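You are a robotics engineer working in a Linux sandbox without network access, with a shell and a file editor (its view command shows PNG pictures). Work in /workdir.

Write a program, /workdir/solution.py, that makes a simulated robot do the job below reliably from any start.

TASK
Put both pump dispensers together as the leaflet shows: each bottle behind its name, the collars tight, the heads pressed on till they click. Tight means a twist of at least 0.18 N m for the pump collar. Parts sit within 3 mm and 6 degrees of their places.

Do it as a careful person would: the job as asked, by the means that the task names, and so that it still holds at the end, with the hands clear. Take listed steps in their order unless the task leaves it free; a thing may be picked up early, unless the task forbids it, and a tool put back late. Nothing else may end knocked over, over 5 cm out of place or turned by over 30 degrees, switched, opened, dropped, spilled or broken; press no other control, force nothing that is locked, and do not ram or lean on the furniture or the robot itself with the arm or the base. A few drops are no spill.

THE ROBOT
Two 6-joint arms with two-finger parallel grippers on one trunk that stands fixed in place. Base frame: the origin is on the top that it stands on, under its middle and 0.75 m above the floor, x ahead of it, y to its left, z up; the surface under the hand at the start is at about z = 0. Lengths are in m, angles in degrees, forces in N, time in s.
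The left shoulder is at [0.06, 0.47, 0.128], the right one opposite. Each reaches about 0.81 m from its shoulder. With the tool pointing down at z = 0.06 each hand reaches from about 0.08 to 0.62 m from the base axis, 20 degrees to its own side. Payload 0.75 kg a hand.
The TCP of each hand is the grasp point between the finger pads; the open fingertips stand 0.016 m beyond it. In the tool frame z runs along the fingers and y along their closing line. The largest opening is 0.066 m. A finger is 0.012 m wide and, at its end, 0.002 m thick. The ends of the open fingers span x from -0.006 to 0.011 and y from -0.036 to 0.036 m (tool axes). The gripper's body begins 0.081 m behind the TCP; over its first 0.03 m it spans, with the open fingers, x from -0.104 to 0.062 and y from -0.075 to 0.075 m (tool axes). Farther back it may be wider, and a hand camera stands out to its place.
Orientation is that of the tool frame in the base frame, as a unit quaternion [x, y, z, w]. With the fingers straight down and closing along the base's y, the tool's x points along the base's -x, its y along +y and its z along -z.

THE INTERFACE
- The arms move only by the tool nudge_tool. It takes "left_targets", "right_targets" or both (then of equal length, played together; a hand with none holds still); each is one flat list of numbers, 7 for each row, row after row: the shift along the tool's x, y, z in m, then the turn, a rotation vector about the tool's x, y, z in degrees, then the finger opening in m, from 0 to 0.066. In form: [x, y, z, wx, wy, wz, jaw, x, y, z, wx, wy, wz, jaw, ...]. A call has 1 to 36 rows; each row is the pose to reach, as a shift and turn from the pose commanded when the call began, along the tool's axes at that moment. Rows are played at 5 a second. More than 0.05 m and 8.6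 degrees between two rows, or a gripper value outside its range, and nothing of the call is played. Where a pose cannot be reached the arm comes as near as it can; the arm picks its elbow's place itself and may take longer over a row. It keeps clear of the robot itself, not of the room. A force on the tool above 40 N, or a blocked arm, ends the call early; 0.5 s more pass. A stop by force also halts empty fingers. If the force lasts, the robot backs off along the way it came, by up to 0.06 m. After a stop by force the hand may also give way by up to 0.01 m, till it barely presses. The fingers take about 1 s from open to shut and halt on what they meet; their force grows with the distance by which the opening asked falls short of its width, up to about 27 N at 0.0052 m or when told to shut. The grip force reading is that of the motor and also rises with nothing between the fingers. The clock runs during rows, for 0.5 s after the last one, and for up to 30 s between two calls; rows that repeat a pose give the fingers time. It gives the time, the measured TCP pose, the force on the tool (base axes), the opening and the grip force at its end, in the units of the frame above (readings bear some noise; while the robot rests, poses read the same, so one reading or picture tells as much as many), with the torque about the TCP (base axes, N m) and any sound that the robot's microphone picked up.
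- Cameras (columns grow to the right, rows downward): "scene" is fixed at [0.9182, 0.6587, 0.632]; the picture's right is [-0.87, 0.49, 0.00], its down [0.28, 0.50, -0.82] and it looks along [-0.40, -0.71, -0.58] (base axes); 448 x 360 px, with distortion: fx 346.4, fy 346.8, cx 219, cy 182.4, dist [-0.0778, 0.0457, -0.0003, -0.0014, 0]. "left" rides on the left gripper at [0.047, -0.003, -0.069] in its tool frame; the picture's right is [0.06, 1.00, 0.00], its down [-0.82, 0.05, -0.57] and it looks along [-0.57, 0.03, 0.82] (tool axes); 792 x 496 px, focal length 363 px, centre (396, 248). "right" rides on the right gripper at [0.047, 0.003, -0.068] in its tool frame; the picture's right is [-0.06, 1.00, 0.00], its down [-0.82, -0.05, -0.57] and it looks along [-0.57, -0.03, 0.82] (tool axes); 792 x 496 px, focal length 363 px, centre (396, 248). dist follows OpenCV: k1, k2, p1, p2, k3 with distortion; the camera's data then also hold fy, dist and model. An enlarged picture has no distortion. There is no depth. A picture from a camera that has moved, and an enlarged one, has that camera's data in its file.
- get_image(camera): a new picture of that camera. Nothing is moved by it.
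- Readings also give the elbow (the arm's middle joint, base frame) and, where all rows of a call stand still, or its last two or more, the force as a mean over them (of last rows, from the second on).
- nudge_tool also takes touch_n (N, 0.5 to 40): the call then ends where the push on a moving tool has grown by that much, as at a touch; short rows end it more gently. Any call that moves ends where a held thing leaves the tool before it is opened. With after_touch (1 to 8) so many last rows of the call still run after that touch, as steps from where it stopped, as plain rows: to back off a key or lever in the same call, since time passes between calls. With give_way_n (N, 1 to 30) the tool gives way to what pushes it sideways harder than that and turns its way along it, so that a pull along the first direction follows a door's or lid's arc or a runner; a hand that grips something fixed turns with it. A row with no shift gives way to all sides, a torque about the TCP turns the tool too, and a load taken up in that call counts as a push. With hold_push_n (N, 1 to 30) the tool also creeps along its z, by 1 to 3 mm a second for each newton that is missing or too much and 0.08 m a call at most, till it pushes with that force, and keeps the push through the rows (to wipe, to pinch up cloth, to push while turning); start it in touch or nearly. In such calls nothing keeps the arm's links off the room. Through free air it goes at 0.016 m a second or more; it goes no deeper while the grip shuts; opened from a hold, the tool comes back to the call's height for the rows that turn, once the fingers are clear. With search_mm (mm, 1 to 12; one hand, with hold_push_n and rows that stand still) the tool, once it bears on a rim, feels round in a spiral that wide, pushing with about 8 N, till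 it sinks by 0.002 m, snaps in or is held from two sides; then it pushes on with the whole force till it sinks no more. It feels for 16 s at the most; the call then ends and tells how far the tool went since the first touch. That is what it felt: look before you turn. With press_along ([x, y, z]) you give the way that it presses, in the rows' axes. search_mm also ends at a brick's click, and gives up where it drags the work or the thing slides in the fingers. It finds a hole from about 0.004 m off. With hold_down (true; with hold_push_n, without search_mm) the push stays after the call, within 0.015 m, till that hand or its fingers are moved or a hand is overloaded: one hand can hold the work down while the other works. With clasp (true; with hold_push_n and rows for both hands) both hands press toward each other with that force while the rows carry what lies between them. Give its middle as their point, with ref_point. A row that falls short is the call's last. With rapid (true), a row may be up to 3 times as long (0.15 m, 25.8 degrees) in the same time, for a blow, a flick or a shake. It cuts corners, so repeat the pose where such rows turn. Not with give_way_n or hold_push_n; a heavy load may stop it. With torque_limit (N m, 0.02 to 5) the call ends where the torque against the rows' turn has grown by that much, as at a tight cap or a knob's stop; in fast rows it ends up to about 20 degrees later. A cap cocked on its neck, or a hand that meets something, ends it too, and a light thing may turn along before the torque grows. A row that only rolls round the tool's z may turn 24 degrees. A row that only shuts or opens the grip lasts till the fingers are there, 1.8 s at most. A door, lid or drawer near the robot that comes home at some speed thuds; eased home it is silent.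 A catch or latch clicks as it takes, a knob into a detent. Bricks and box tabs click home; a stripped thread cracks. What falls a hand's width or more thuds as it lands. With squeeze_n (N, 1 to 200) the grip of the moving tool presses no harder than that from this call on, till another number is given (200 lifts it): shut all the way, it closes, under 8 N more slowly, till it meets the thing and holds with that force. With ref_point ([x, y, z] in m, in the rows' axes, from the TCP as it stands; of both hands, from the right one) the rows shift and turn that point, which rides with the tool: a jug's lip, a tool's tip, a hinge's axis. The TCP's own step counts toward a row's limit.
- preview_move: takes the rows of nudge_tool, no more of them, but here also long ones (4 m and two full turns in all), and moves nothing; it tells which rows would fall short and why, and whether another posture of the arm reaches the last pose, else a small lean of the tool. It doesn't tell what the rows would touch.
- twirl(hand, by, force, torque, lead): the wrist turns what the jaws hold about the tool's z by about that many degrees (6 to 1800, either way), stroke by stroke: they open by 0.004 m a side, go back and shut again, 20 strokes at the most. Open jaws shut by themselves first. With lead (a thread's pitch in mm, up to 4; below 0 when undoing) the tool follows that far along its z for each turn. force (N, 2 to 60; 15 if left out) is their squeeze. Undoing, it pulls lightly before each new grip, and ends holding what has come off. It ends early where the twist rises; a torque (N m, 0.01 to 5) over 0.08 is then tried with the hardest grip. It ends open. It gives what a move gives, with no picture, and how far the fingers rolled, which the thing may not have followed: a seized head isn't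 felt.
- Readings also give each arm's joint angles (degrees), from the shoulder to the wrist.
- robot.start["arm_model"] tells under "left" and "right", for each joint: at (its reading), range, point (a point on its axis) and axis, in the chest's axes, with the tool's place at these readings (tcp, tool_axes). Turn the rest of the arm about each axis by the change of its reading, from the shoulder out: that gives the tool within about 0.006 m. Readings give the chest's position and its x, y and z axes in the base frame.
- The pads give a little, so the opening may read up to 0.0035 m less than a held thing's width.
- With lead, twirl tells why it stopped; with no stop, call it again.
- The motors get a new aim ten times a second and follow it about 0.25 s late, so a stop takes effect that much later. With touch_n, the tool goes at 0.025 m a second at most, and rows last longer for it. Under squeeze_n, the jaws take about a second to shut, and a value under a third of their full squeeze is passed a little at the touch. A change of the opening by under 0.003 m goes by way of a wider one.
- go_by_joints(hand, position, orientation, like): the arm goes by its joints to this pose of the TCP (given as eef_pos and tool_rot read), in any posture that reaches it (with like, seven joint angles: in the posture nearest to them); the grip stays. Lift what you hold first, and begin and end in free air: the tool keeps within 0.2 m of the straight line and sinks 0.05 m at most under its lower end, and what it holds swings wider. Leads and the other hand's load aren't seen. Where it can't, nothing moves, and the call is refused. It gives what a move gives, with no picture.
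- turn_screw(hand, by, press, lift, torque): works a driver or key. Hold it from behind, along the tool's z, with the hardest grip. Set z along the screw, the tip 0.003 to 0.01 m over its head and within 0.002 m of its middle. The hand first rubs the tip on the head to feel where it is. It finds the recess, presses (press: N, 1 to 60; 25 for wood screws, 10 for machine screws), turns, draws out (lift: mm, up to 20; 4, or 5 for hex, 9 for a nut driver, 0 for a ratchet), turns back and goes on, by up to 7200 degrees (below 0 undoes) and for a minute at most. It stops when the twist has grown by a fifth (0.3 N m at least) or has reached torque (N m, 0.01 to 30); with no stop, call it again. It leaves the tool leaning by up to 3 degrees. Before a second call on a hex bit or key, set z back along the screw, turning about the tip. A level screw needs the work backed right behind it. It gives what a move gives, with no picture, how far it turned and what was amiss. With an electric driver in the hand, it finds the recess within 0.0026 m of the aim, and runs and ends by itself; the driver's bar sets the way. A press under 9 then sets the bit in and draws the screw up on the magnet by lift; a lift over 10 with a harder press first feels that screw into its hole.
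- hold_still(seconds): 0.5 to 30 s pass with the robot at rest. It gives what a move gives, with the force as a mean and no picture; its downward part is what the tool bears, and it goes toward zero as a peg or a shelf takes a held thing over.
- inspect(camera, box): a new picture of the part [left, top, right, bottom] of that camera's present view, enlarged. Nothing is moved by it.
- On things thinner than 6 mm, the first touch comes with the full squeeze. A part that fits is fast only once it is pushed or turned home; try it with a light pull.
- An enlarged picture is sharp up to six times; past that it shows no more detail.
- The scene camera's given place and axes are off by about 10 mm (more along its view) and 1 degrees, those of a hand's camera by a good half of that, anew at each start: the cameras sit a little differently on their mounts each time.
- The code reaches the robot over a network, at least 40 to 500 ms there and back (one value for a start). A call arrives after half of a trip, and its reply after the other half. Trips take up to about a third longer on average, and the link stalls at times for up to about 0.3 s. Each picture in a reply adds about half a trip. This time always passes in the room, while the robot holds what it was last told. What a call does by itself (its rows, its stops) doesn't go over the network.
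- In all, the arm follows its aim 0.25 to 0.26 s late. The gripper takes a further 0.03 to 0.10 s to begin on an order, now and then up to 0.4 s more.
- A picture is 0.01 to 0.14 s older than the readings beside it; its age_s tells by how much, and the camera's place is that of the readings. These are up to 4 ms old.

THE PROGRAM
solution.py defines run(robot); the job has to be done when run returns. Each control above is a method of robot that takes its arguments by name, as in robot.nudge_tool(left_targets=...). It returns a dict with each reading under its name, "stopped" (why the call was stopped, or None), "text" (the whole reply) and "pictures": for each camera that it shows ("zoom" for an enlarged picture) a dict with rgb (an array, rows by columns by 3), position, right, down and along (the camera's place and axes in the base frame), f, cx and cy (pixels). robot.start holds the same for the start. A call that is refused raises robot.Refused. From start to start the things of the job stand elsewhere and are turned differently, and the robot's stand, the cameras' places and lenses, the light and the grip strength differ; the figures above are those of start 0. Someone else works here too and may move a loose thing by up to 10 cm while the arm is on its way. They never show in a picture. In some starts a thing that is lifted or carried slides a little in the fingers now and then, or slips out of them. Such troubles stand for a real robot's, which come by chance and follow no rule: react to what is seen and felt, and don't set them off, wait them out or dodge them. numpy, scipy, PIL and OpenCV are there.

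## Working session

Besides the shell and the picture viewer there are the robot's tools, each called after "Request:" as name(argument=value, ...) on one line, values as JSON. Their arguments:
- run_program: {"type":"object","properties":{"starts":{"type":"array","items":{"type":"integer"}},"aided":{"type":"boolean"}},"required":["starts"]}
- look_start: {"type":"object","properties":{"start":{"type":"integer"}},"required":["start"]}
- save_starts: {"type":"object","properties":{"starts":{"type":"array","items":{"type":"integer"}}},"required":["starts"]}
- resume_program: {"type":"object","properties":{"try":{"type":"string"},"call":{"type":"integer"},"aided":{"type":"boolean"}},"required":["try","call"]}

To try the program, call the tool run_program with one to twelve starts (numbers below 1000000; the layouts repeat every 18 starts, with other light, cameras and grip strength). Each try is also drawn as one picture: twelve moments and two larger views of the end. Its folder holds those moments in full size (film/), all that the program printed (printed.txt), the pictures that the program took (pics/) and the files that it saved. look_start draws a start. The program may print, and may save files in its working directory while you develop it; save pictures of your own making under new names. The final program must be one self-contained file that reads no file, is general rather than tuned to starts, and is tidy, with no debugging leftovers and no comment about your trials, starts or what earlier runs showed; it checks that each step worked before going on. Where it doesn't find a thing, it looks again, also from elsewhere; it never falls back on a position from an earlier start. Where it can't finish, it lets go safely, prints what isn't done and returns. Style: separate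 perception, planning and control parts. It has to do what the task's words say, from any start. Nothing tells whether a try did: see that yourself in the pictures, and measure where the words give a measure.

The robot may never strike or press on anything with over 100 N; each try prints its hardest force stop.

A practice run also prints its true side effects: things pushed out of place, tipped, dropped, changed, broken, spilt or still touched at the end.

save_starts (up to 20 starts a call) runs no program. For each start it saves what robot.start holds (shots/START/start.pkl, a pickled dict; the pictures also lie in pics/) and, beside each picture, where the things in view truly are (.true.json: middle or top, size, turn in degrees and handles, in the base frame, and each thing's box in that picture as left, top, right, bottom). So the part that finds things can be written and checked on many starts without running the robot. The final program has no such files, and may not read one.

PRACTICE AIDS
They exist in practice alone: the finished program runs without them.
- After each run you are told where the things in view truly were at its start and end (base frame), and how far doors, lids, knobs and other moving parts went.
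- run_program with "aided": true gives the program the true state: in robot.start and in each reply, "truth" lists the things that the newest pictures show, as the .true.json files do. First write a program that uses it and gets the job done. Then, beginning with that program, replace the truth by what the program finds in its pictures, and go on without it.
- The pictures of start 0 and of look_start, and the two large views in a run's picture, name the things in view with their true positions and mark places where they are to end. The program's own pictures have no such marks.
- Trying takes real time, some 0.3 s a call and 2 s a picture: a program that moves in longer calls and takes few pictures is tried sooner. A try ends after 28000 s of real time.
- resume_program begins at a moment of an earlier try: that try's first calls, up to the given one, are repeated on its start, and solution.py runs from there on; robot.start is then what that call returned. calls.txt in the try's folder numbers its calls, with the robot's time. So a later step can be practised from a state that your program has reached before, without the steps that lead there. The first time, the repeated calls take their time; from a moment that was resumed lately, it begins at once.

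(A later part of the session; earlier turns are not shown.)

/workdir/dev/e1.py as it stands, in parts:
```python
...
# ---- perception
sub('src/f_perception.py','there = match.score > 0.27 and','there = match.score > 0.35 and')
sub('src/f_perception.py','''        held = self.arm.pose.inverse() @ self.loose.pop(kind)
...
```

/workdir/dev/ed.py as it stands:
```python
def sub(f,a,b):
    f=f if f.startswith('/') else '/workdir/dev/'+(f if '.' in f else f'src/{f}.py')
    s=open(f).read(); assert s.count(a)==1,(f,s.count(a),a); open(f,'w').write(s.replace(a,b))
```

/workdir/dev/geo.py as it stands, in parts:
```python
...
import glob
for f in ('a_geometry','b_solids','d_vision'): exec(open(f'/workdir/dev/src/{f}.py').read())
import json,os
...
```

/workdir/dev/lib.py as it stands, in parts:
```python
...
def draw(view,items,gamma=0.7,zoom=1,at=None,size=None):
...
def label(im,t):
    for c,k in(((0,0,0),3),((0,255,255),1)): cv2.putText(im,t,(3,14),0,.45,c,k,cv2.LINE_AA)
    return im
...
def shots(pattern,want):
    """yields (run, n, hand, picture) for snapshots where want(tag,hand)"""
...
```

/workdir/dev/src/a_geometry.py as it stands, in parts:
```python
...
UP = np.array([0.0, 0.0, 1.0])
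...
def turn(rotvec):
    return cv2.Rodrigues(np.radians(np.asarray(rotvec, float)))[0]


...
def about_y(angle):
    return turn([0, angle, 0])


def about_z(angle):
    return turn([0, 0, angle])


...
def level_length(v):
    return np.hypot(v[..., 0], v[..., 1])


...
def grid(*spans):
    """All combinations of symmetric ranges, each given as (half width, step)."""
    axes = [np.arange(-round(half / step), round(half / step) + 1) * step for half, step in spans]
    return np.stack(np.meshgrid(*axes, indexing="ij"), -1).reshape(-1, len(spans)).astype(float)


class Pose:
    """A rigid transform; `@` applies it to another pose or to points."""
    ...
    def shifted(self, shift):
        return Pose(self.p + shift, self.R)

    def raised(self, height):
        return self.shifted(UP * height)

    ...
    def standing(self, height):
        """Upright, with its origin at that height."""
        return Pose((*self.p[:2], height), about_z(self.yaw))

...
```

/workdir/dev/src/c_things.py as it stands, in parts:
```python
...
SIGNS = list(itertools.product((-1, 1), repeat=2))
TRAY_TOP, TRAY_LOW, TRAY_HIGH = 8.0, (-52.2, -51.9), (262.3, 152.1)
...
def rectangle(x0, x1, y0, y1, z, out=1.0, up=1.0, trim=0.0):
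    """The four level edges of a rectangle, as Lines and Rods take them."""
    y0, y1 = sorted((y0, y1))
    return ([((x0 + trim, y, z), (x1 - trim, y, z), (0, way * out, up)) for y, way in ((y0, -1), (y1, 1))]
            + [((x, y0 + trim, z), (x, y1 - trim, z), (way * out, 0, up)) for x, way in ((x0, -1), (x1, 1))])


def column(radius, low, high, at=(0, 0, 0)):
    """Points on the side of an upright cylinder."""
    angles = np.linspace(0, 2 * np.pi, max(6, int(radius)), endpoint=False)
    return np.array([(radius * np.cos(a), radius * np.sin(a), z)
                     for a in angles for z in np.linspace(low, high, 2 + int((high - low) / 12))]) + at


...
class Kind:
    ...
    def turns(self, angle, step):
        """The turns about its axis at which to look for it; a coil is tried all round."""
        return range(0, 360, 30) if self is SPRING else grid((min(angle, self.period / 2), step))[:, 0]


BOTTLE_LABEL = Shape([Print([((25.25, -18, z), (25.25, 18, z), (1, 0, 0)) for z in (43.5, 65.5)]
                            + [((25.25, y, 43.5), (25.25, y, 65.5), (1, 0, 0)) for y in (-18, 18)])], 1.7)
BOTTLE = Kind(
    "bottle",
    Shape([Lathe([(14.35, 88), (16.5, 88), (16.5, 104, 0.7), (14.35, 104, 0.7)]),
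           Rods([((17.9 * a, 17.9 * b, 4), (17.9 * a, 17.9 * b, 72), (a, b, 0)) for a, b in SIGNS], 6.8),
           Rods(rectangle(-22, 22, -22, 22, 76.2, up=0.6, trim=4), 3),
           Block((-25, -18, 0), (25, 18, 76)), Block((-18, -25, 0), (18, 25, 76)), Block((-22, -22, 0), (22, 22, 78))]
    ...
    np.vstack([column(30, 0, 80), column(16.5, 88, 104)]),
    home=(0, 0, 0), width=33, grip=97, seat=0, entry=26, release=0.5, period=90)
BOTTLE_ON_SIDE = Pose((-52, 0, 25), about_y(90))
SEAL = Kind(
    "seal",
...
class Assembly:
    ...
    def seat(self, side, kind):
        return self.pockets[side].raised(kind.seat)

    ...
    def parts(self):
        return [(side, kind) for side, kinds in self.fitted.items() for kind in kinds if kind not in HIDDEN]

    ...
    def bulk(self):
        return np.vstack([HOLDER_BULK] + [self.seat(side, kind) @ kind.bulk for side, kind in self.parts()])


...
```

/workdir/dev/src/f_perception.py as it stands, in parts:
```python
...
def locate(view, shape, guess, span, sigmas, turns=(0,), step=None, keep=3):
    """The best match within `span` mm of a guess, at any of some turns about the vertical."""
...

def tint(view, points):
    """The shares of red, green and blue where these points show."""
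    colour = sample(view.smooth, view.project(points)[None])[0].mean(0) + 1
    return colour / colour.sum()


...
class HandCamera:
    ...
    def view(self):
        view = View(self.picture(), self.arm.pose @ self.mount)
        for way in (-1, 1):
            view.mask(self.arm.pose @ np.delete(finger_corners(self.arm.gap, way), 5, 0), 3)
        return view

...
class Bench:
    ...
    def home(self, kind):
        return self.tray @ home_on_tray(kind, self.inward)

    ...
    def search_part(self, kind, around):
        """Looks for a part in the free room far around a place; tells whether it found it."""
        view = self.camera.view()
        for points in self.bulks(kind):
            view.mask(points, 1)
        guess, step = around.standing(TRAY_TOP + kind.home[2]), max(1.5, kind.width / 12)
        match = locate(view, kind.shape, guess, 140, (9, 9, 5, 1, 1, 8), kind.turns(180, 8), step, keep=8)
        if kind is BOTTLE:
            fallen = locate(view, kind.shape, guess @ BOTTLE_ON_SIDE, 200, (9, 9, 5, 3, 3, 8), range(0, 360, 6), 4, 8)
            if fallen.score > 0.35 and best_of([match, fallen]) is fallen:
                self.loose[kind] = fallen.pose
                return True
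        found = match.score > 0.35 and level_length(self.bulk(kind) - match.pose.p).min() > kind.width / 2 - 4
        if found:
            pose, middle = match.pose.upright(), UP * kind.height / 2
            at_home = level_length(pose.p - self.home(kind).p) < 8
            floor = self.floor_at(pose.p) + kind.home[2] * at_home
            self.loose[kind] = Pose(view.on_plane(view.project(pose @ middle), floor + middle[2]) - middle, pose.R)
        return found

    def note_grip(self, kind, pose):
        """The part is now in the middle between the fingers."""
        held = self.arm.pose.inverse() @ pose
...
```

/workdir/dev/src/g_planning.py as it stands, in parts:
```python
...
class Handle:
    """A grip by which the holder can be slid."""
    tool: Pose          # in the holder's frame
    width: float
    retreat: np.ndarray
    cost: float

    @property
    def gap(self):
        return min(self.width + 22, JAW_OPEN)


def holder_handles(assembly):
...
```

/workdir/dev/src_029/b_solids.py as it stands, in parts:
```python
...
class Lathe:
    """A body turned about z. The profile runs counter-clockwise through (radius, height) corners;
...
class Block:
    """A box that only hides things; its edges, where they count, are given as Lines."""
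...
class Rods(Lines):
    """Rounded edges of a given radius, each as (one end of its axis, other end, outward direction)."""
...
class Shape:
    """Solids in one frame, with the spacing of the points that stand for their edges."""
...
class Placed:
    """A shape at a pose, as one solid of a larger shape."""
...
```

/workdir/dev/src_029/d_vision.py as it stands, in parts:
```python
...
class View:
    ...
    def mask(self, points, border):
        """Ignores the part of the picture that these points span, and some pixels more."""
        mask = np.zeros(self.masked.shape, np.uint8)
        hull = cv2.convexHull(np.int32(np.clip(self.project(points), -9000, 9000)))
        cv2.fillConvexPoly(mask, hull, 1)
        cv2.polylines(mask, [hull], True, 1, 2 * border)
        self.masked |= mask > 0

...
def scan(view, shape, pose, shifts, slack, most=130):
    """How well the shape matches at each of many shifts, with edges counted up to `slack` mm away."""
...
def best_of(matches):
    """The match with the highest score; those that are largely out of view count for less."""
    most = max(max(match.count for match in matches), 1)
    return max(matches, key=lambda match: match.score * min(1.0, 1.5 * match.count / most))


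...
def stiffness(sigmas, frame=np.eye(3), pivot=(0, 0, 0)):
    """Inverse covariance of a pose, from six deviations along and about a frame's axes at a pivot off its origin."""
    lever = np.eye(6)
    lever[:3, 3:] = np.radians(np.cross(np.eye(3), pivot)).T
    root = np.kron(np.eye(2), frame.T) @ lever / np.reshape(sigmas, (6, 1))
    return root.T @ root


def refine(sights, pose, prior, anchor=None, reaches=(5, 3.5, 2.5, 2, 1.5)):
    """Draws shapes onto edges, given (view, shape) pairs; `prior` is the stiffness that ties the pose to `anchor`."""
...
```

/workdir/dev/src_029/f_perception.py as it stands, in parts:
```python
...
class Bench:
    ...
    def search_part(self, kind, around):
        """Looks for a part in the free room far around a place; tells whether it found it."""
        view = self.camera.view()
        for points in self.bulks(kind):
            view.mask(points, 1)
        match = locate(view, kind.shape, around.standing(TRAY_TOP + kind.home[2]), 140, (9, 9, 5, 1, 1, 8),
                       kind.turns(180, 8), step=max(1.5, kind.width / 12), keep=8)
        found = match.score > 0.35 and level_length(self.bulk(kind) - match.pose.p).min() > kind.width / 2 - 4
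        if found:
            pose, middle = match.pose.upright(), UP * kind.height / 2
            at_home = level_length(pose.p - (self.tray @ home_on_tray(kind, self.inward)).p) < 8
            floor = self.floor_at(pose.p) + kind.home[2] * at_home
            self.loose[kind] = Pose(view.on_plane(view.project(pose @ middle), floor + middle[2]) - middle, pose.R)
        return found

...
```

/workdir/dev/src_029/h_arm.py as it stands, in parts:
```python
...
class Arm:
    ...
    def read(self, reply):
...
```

```bash
cd /workdir/dev
python3 - <<'E'
from ed import sub
sub('c_things','''BOTTLE_ON_SIDE = Pose((-52, 0, 25), about_y(90))
''','')
sub('a_geometry','''
    @property
    def lying(self):
        return abs(self.lean - 90) < 45
''','')
sub('f_perception','''        guess, step = around.standing(TRAY_TOP + kind.home[2]), max(1.5, kind.width / 12)
        match = locate(view, kind.shape, guess, 140, (9, 9, 5, 1, 1, 8), kind.turns(180, 8), step, keep=8)
        if kind is BOTTLE:
            fallen = locate(view, kind.shape, guess @ BOTTLE_ON_SIDE, 200, (9, 9, 5, 3, 3, 8), range(0, 360, 6), 4, 8)
            if fallen.score > 0.35 and best_of([match, fallen]) is fallen:
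''','''        match = locate(view, kind.shape, around.standing(TRAY_TOP + kind.home[2]), 140, (9, 9, 5, 1, 1, 8),
                       kind.turns(180, 8), step=max(1.5, kind.width / 12), keep=8)
        if kind is BOTTLE:
            fallen = locate_fallen(view, kind, around.p, 160)
            if fallen.score > 0.42 and best_of([match, fallen]) is fallen:
''')
sub('f_perception','''def tint(''','''def locate_fallen(view, kind, around, span):
    """The best match of a part that may lean or lie in any way, within `span` mm of a place."""
    shifts, starts = grid((span, 5), (span, 5), (0, 1)), []
    for tip, spin in itertools.product(grid((96, 12), (96, 12), (0, 1)), kind.turns(180, 18)):
        if np.linalg.norm(tip) < 102:
            axes = turn(tip) @ about_z(spin)
            place = (around - axes[:, 2] * kind.height / 2) * (1, 1, 0)
            pose = Pose(place, axes).raised(TRAY_TOP / 2 - (kind.bulk @ axes[2]).min())
            scores = scan(view, kind.shape, pose, shifts, 5)
            starts.append((scores.max(), pose.shifted(shifts[scores.argmax()])))
    return best_of([refine([(view, kind.shape)], start, stiffness((9, 9, 5, 8, 8, 8)), reaches=np.geomspace(9, 1.5, 8))
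                    for _, start in sorted(starts, key=lambda start: -start[0])[:50]])


def tint(''')
E
cat > /tmp/b6.py <<'E'
from lib import *
import time,lib
_l=locate_fallen; M=[]
def loc(*a,**k):
    t=time.time(); m=_l(*a,**k); M.append((m,time.time()-t)); return m
lib.locate_fallen=loc
ims=[]; seen={}
for d,n,h,p in shots(sys.argv[1],lambda t,h:'search_part' in t and BOTTLE in h.bench.lost):
    k=seen[d,h.side]=seen.get((d,h.side),0)+1
    if k>2: continue
    b=h.bench; v=h.camera.view(); r=b.search_part(BOTTLE,b.loose[BOTTLE]); m,t=M[-1]
    T=[t for t in p['truth'] if ('soap bottle' if h.side=='right' else 'rub bottle') in t['name']]
    print(d,n,h.side,r,'%.2f n%d %.1fs'%(m.score,m.count,t),np.int32(m.pose@(UP*52)),'l%.0f'%m.pose.lean,'TRUE',T and (T[0]['centre'],T[0]['tilt']),flush=True)
    ims.append(label(draw(v,[(BOTTLE.shape,m.pose)],at=m.pose@(UP*52),size=(260,260)),'%s %d %.2f'%(d[9:],n,m.score)))
while len(ims)%6: ims.append(ims[0]*0)
cv2.imwrite(sys.argv[2],np.vstack([np.hstack(ims[i:i+6]) for i in range(0,len(ims),6)]))
E
python3 - '032_start[0-3]' /tmp/a1.png < /tmp/b6.py & python3 - '032_start[4-7]' /tmp/a2.png < /tmp/b6.py > /tmp/o2; wait; cat /tmp/o2; python3 -c "
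import cv2,numpy as np; cv2.imwrite('/tmp/a.png',np.vstack([cv2.imread('/tmp/a%d.png'%i) for i in (1,2)]))"
```

```text
032_start0 94 right True 0.70 n257 19.1s [ 415 -361   53] l5 TRUE ([0.415, -0.364, 0.06], 0)
032_start0 141 left False 0.34 n269 19.3s [427 171  39] l89 TRUE ([0.405, 0.102, 0.057], 56)
032_start0 143 left True 0.75 n276 18.9s [409 102  56] l56 TRUE ([0.405, 0.102, 0.057], 56)
032_start1 80 right True 0.76 n261 18.0s [ 479 -283   57] l49 TRUE ([0.474, -0.283, 0.061], 49)
032_start1 82 right True 0.78 n246 18.8s [ 478 -283   59] l49 TRUE ([0.474, -0.283, 0.061], 49)
032_start139 82 right True 0.60 n250 20.0s [ 445 -267   43] l97 TRUE ([0.439, -0.267, 0.043], 78)
032_start139 84 right True 0.54 n285 17.2s [ 452 -240   44] l92 TRUE ([0.439, -0.267, 0.043], 78)
032_start139 164 left True 0.62 n252 17.0s [429 118  47] l107 TRUE ([0.433, 0.117, 0.04], 72)
032_start139 179 left True 0.52 n238 16.6s [431 121  44] l88 TRUE ([0.433, 0.117, 0.04], 72)
032_start3 84 right True 0.85 n229 17.4s [ 445 -365   34] l91 TRUE ([0.437, -0.367, 0.033], 90)
032_start3 155 left True 0.76 n372 17.1s [448 187  54] l13 TRUE ([0.447, 0.187, 0.056], 13)
032_start3 214 left True 0.64 n289 16.7s [432 177  53] l3 TRUE ([0.431, 0.177, 0.052], 0)
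032_start4 91 right True 0.75 n343 20.4s [ 447 -152   55] l12 TRUE ([0.438, -0.152, 0.056], 12)
032_start4 95 right True 0.69 n287 17.6s [ 447 -153   52] l13 TRUE ([0.438, -0.152, 0.056], 12)
032_start5 85 right True 0.78 n318 21.6s [ 446 -360   58] l1 TRUE ([0.452, -0.362, 0.06], 0)
032_start5 131 left True 0.75 n285 18.9s [468 146  62] l13 TRUE ([0.465, 0.146, 0.064], 13)
032_start5 146 left True 0.75 n290 17.6s [469 146  62] l13 TRUE ([0.465, 0.146, 0.064], 13)
032_start6 82 right True 0.68 n272 17.6s [ 446 -398   31] l90 TRUE ([0.444, -0.397, 0.033], 90)
032_start6 148 left True 0.70 n295 17.6s [428 188  64] l14 TRUE ([0.42, 0.187, 0.065], 13)
032_start6 152 left True 0.71 n224 18.2s [427 188  64] l14 TRUE ([0.42, 0.187, 0.065], 13)
032_start7 83 right True 0.79 n113 18.1s [ 347 -162   25] l91 TRUE ([0.347, -0.162, 0.025], 90)
032_start7 150 left True 0.87 n262 17.6s [446 236  64] l23 TRUE ([0.455, 0.237, 0.066], 22)
032_start7 154 left True 0.88 n317 18.5s [446 236  64] l23 TRUE ([0.455, 0.237, 0.066], 22)
```

View /tmp/a.png

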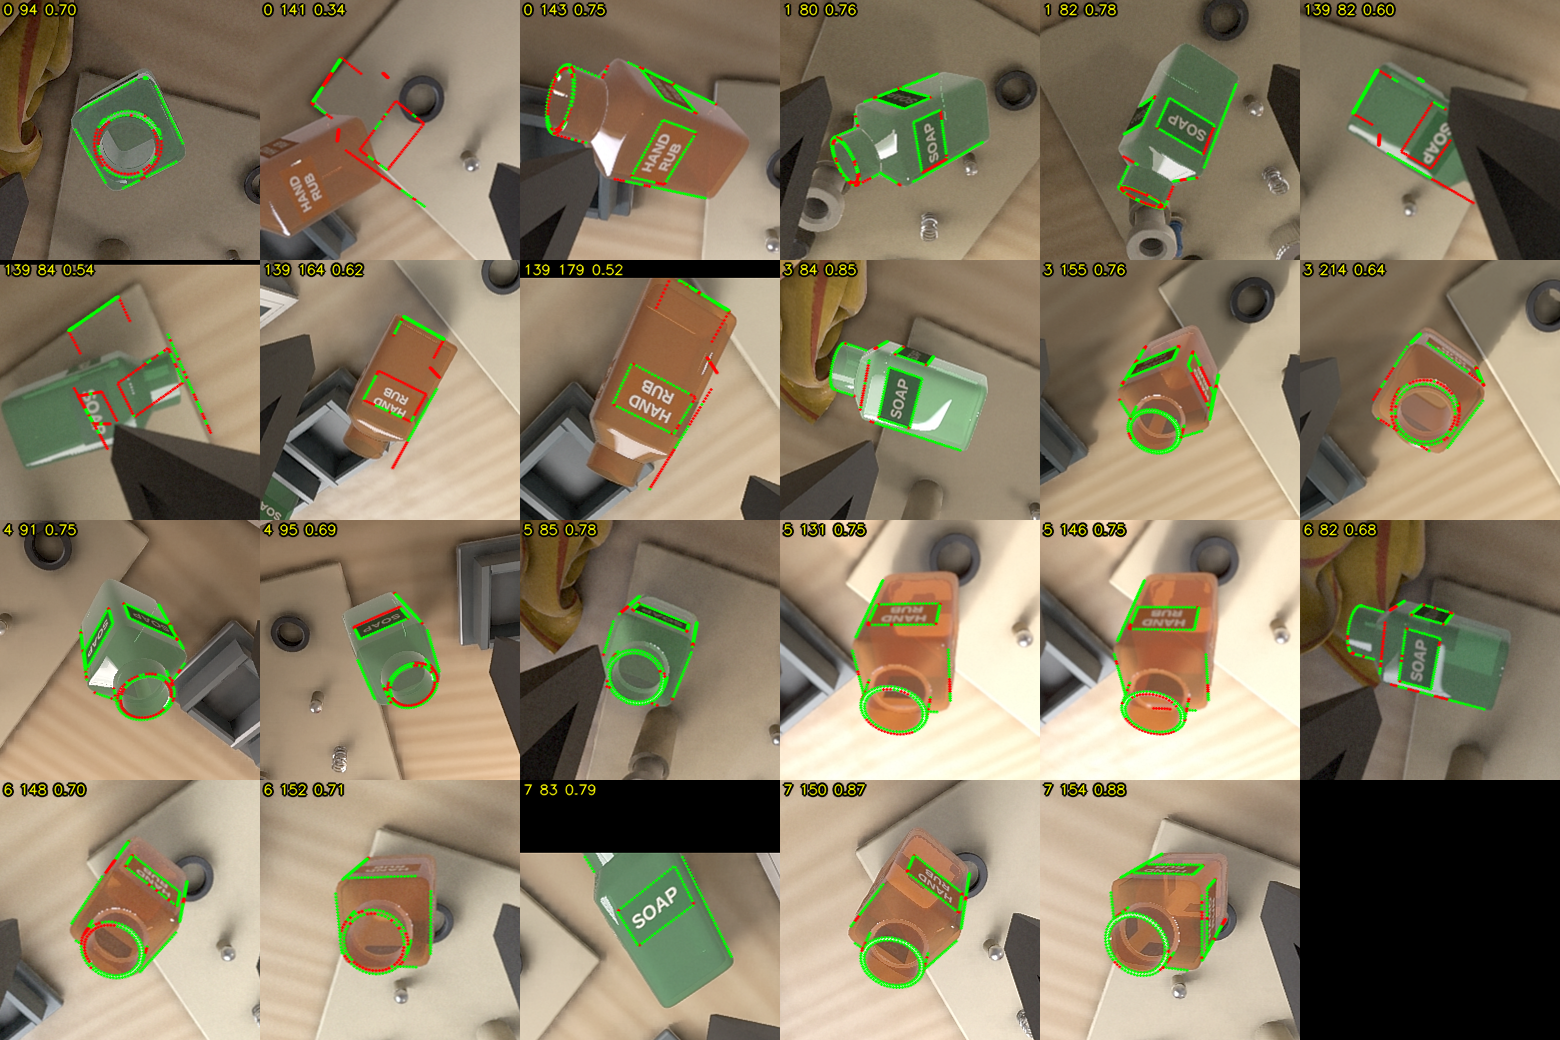

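```bash
cd /workdir/dev; python3 - <<'E'
from ed import sub
s=open('src/c_things.py').read(); a=s.index('BOTTLE = Kind('); b=s.index('    home=(0, 0, 0), width=33')
s=s[:a]+'''BOTTLE_NECK = Lathe([(14.35, 88), (16.5, 88), (16.5, 104, 0.7), (14.35, 104, 0.7)])
BOTTLE_BODY = [
    Rods([((17.9 * a, 17.9 * b, 4), (17.9 * a, 17.9 * b, 72), (a, b, 0)) for a, b in SIGNS], 6.8),
    Rods(rectangle(-22, 22, -22, 22, 76.2, up=0.6, trim=4), 3),
    Block((-25, -18, 0), (25, 18, 76)), Block((-18, -25, 0), (18, 25, 76)), Block((-22, -22, 0), (22, 22, 78)),
    *(Placed(BOTTLE_LABEL, Pose(R=about_z(angle))) for angle in (0, 90, 180, 270))]
FALLEN_BOTTLE = Shape([Placed(Shape([BOTTLE_NECK], 5), Pose()), *BOTTLE_BODY,
                       Rods(rectangle(-22, 22, -22, 22, 2.9, up=-1, trim=4), 3)], 1.7)
BOTTLE = Kind(
    "bottle", Shape([BOTTLE_NECK, *BOTTLE_BODY], 1.7), np.vstack([column(30, 0, 80), column(16.5, 88, 104)]),
'''+s[b:]
open('src/c_things.py','w').write(s)
s=open('src/f_perception.py').read(); a=s.index('def locate_fallen'); b=s.index('def tint(')
s=s[:a]+'''def locate_fallen_bottle(view, around, span):
    """The best match of a bottle that may lean or lie in any way, within `span` mm of a place."""
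    shifts, starts = grid((span, 5), (span, 5), (0, 1)), []
    for tip, spin in itertools.product(grid((96, 12), (96, 12), (0, 1)), BOTTLE.turns(180, 18)):
        if np.linalg.norm(tip) < 102:
            axes = turn(tip) @ about_z(spin)
            place = (around - axes[:, 2] * BOTTLE.height / 2) * (1, 1, 0)
            pose = Pose(place, axes).raised(TRAY_TOP / 2 - (BOTTLE.bulk @ axes[2]).min())
            scores = scan(view, FALLEN_BOTTLE, pose, shifts, 5)
            starts.append((scores.max(), pose.shifted(shifts[scores.argmax()])))
    prior, reaches = stiffness((9, 9, 5, 8, 8, 8)), np.geomspace(9, 1.5, 8)
    return best_of([refine([(view, FALLEN_BOTTLE)], start, prior, reaches=reaches)
                    for _, start in sorted(starts, key=lambda start: -start[0])[:50]])


'''+s[b:]
a=s.index('        if kind is BOTTLE:\n            fallen'); b=s.index('        if found:\n')
s=s[:a]+'''        free = level_length(self.bulk(kind) - match.pose.p).min() > kind.width / 2 - 4
        found = free and match.score > (0.5 if kind is BOTTLE else 0.35)
'''+s[b:]
s=s.replace('''floor + middle[2]) - middle, pose.R)
''','''floor + middle[2]) - middle, pose.R)
        elif kind is BOTTLE:
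            match = locate_fallen_bottle(view, around.p, 160)
            found, self.loose[kind] = match.score > 0.45, match.pose
''')
open('src/f_perception.py','w').write(s)
E
sed -i 's/locate_fallen/locate_fallen_bottle/; s/BOTTLE.shape/FALLEN_BOTTLE/; s/; m,t=M\[-1\]/\n    if not M: print(d,n,"standing",P(b.loose[BOTTLE])); continue\n    m,t=M.pop()/; s/if k>2/if k>(4 if d[9:] in("0","139") else 1)/' /tmp/b6.py
python3 - '032_start1' /tmp/a1.png < /tmp/b6.py & python3 - '032_start[03-7]' /tmp/a2.png < /tmp/b6.py > /tmp/o2; wait; cat /tmp/o2; python3 -c "
import cv2,numpy as np; cv2.imwrite('/tmp/a.png',np.vstack([cv2.imread('/tmp/a%d.png'%i) for i in (1,2)]))"
```

```text
032_start1 80 right True 0.76 n261 18.6s [ 479 -283   57] l49 TRUE ([0.474, -0.283, 0.061], 49)
032_start139 82 right True 0.66 n249 17.9s [ 445 -269   52] l97 TRUE ([0.439, -0.267, 0.043], 78)
032_start139 84 right True 0.54 n285 16.4s [ 452 -240   44] l92 TRUE ([0.439, -0.267, 0.043], 78)
032_start139 97 right True 0.73 n201 17.7s [ 444 -318   33] l91 TRUE ([0.438, -0.318, 0.033], 90)
032_start139 164 left True 0.62 n252 16.6s [429 118  47] l107 TRUE ([0.433, 0.117, 0.04], 72)
032_start139 179 left True 0.52 n238 16.6s [431 121  44] l88 TRUE ([0.433, 0.117, 0.04], 72)
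032_start139 183 left True 0.67 n275 16.9s [432 117  41] l73 TRUE ([0.433, 0.117, 0.04], 72)
032_start139 185 left True 0.69 n137 16.7s [431 118  38] l75 TRUE ([0.433, 0.117, 0.04], 72)
032_start0 94 standing (411.3 -362.0 8.0 y45.1 l0.0)
032_start0 141 left True 0.54 n250 17.2s [413 104  38] l94 TRUE ([0.405, 0.102, 0.057], 56)
032_start0 143 left True 0.75 n276 17.1s [409 102  56] l56 TRUE ([0.405, 0.102, 0.057], 56)
032_start0 145 left True 0.54 n254 17.1s [436 182  41] l79 TRUE ([0.405, 0.102, 0.057], 56)
032_start0 149 left True 0.55 n243 15.7s [413 105  53] l101 TRUE ([0.405, 0.102, 0.057], 56)
032_start3 84 right True 0.85 n230 16.6s [ 445 -365   34] l91 TRUE ([0.437, -0.367, 0.033], 90)
032_start3 155 left True 0.77 n414 17.2s [448 187  55] l13 TRUE ([0.447, 0.187, 0.056], 13)
032_start4 91 right True 0.76 n384 18.1s [ 447 -152   55] l12 TRUE ([0.438, -0.152, 0.056], 12)
032_start5 85 standing (445.4 -360.3 8.0 y-93.8 l0.0)
032_start5 131 left True 0.76 n303 17.3s [468 146  62] l13 TRUE ([0.465, 0.146, 0.064], 13)
032_start6 82 right True 0.66 n295 17.3s [ 445 -397   34] l91 TRUE ([0.444, -0.397, 0.033], 90)
032_start6 148 left True 0.69 n305 16.1s [428 188  64] l14 TRUE ([0.42, 0.187, 0.065], 13)
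032_start7 83 right True 0.83 n157 16.9s [ 347 -161   21] l92 TRUE ([0.347, -0.162, 0.025], 90)
032_start7 150 left True 0.87 n283 16.1s [446 236  64] l23 TRUE ([0.455, 0.237, 0.066], 22)
```

View /tmp/a.png

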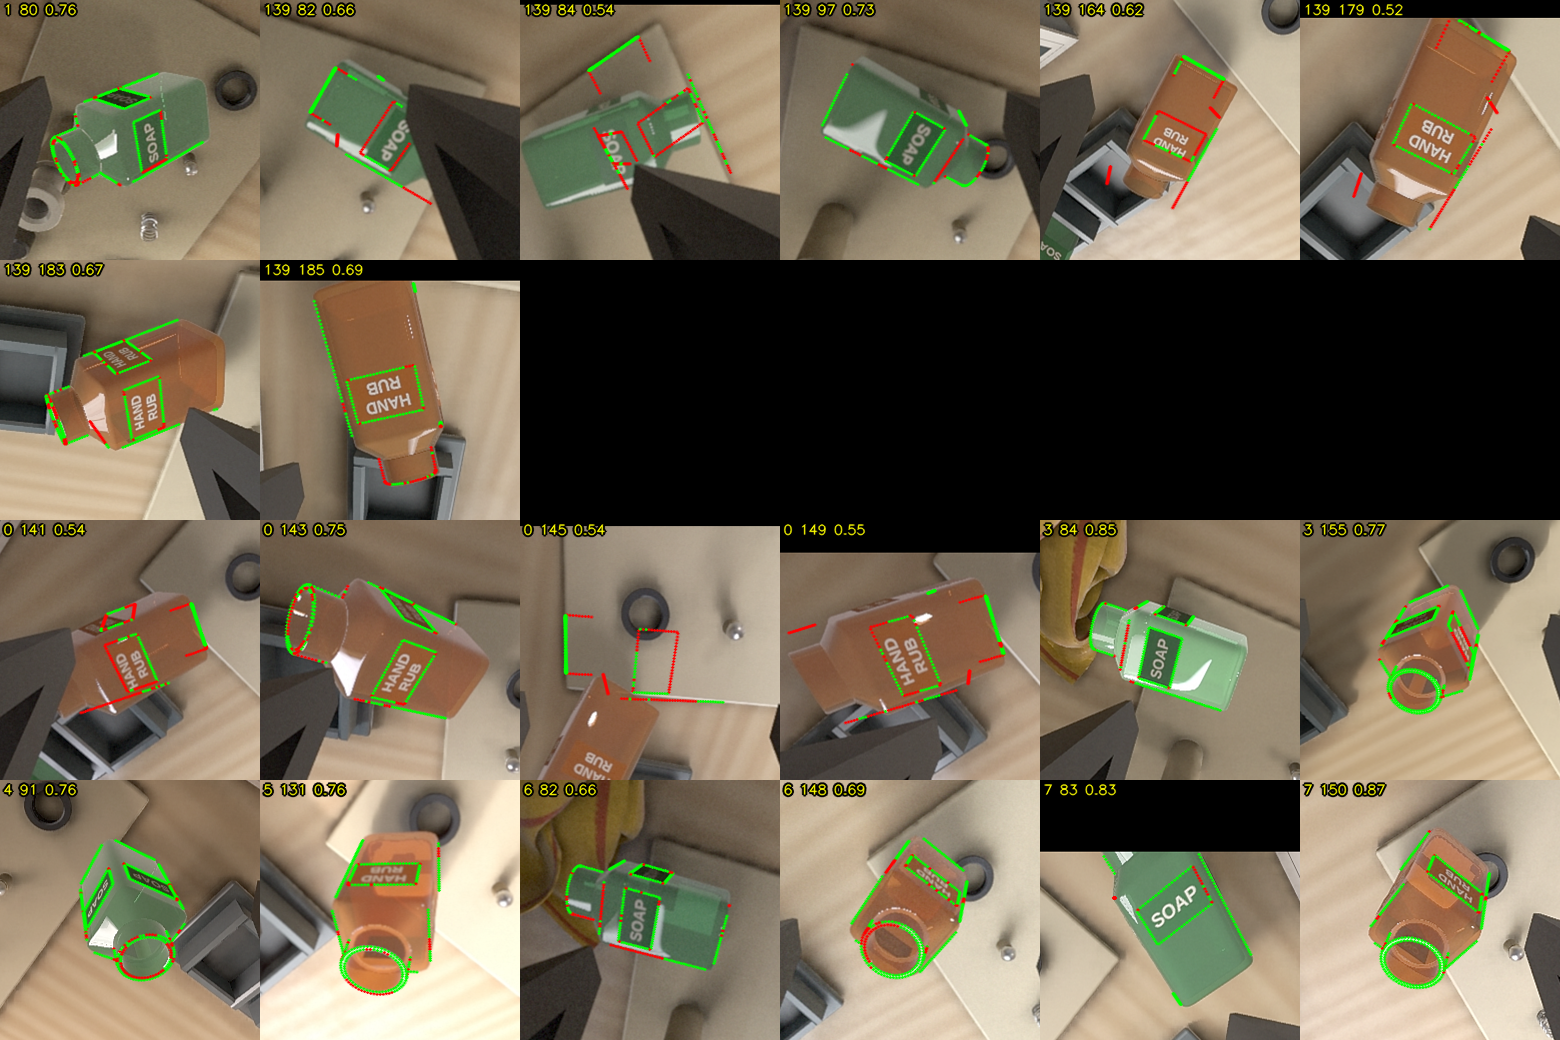

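```bash
cd /workdir/dev; python3 - <<'E'
from ed import sub
sub('c_things','''BOTTLE_NECK = Lathe([(14.35, 88), (16.5, 88), (16.5, 104, 0.7), (14.35, 104, 0.7)])
''','')
sub('c_things','''Shape([Placed(Shape([BOTTLE_NECK], 5), Pose()), *BOTTLE_BODY,''','''Shape([Lathe([(0, 88), (16.5, 88), (16.5, 104, 0.7), (0, 104)]), *BOTTLE_BODY,''')
sub('c_things','''up=-1, trim=4), 3)], 1.7)''','''up=-1, trim=4), 3)], 2.5)''')
sub('c_things','''    "bottle", Shape([BOTTLE_NECK, *BOTTLE_BODY], 1.7), np.vstack(''','''    "bottle", Shape([Lathe([(14.35, 88), (16.5, 88), (16.5, 104, 0.7), (14.35, 104, 0.7)]), *BOTTLE_BODY], 1.7),
    np.vstack(''')
sub('f_perception','''        elif kind is BOTTLE:
            match = locate_fallen_bottle(view, around.p, 160)
            found, self.loose[kind] = match.score > 0.45, match.pose
        return found
''','''        return found or kind is BOTTLE and self.search_fallen_bottle(around)

    def search_fallen_bottle(self, around):
        view = self.camera.view()
        for side, kind in self.assembly.parts():
            view.mask(self.holder @ self.assembly.seat(side, kind) @ kind.bulk, 1)
        match = locate_fallen_bottle(view, around.p, 160)
        if match.score > 0.45:
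            self.loose[BOTTLE] = match.pose
        return match.score > 0.45
''')
E
python3 - '032_start1' /tmp/a1.png < /tmp/b6.py & python3 - '032_start[03-7]' /tmp/a2.png < /tmp/b6.py > /tmp/o2; wait; cat /tmp/o2
```

```text
032_start1 80 right True 0.78 n218 16.6s [ 479 -283   58] l48 TRUE ([0.474, -0.283, 0.061], 49)
032_start139 82 right True 0.72 n108 16.4s [ 446 -267   43] l83 TRUE ([0.439, -0.267, 0.043], 78)
032_start139 84 right True 0.50 n127 15.7s [ 446 -267   44] l80 TRUE ([0.439, -0.267, 0.043], 78)
032_start139 97 right True 0.74 n152 16.6s [ 444 -318   33] l91 TRUE ([0.438, -0.318, 0.033], 90)
032_start139 164 left True 0.77 n179 16.2s [432 117  41] l73 TRUE ([0.433, 0.117, 0.04], 72)
032_start139 179 left True 0.62 n134 16.2s [433 117  39] l72 TRUE ([0.433, 0.117, 0.04], 72)
032_start139 183 left True 0.65 n209 16.6s [432 117  41] l73 TRUE ([0.433, 0.117, 0.04], 72)
032_start139 185 left True 0.65 n131 16.2s [433 117  39] l72 TRUE ([0.433, 0.117, 0.04], 72)
032_start0 94 standing (411.3 -362.0 8.0 y45.1 l0.0)
032_start0 141 left True 0.67 n154 15.6s [409 102  59] l55 TRUE ([0.405, 0.102, 0.057], 56)
032_start0 143 left True 0.76 n207 16.5s [409 102  56] l56 TRUE ([0.405, 0.102, 0.057], 56)
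032_start0 145 left True 0.72 n137 16.0s [411 100  54] l56 TRUE ([0.405, 0.102, 0.057], 56)
032_start0 149 left True 0.64 n151 15.3s [411 100  55] l56 TRUE ([0.405, 0.102, 0.057], 56)
032_start3 84 right True 0.85 n154 16.2s [ 445 -366   34] l91 TRUE ([0.437, -0.367, 0.033], 90)
032_start3 155 left True 0.77 n244 15.6s [448 187  55] l13 TRUE ([0.447, 0.187, 0.056], 13)
032_start4 91 right True 0.79 n244 16.5s [ 447 -152   55] l12 TRUE ([0.438, -0.152, 0.056], 12)
032_start5 85 standing (445.4 -360.3 8.0 y-93.8 l0.0)
032_start5 131 left True 0.75 n171 15.4s [468 146  63] l13 TRUE ([0.465, 0.146, 0.064], 13)
032_start6 82 right True 0.68 n200 15.7s [ 445 -397   34] l91 TRUE ([0.444, -0.397, 0.033], 90)
032_start6 148 left True 0.74 n200 15.5s [428 188  64] l14 TRUE ([0.42, 0.187, 0.065], 13)
032_start7 83 right True 0.83 n106 16.6s [ 347 -160   21] l93 TRUE ([0.347, -0.162, 0.025], 90)
032_start7 150 left True 0.84 n171 15.4s [446 236  65] l23 TRUE ([0.455, 0.237, 0.066], 22)
```

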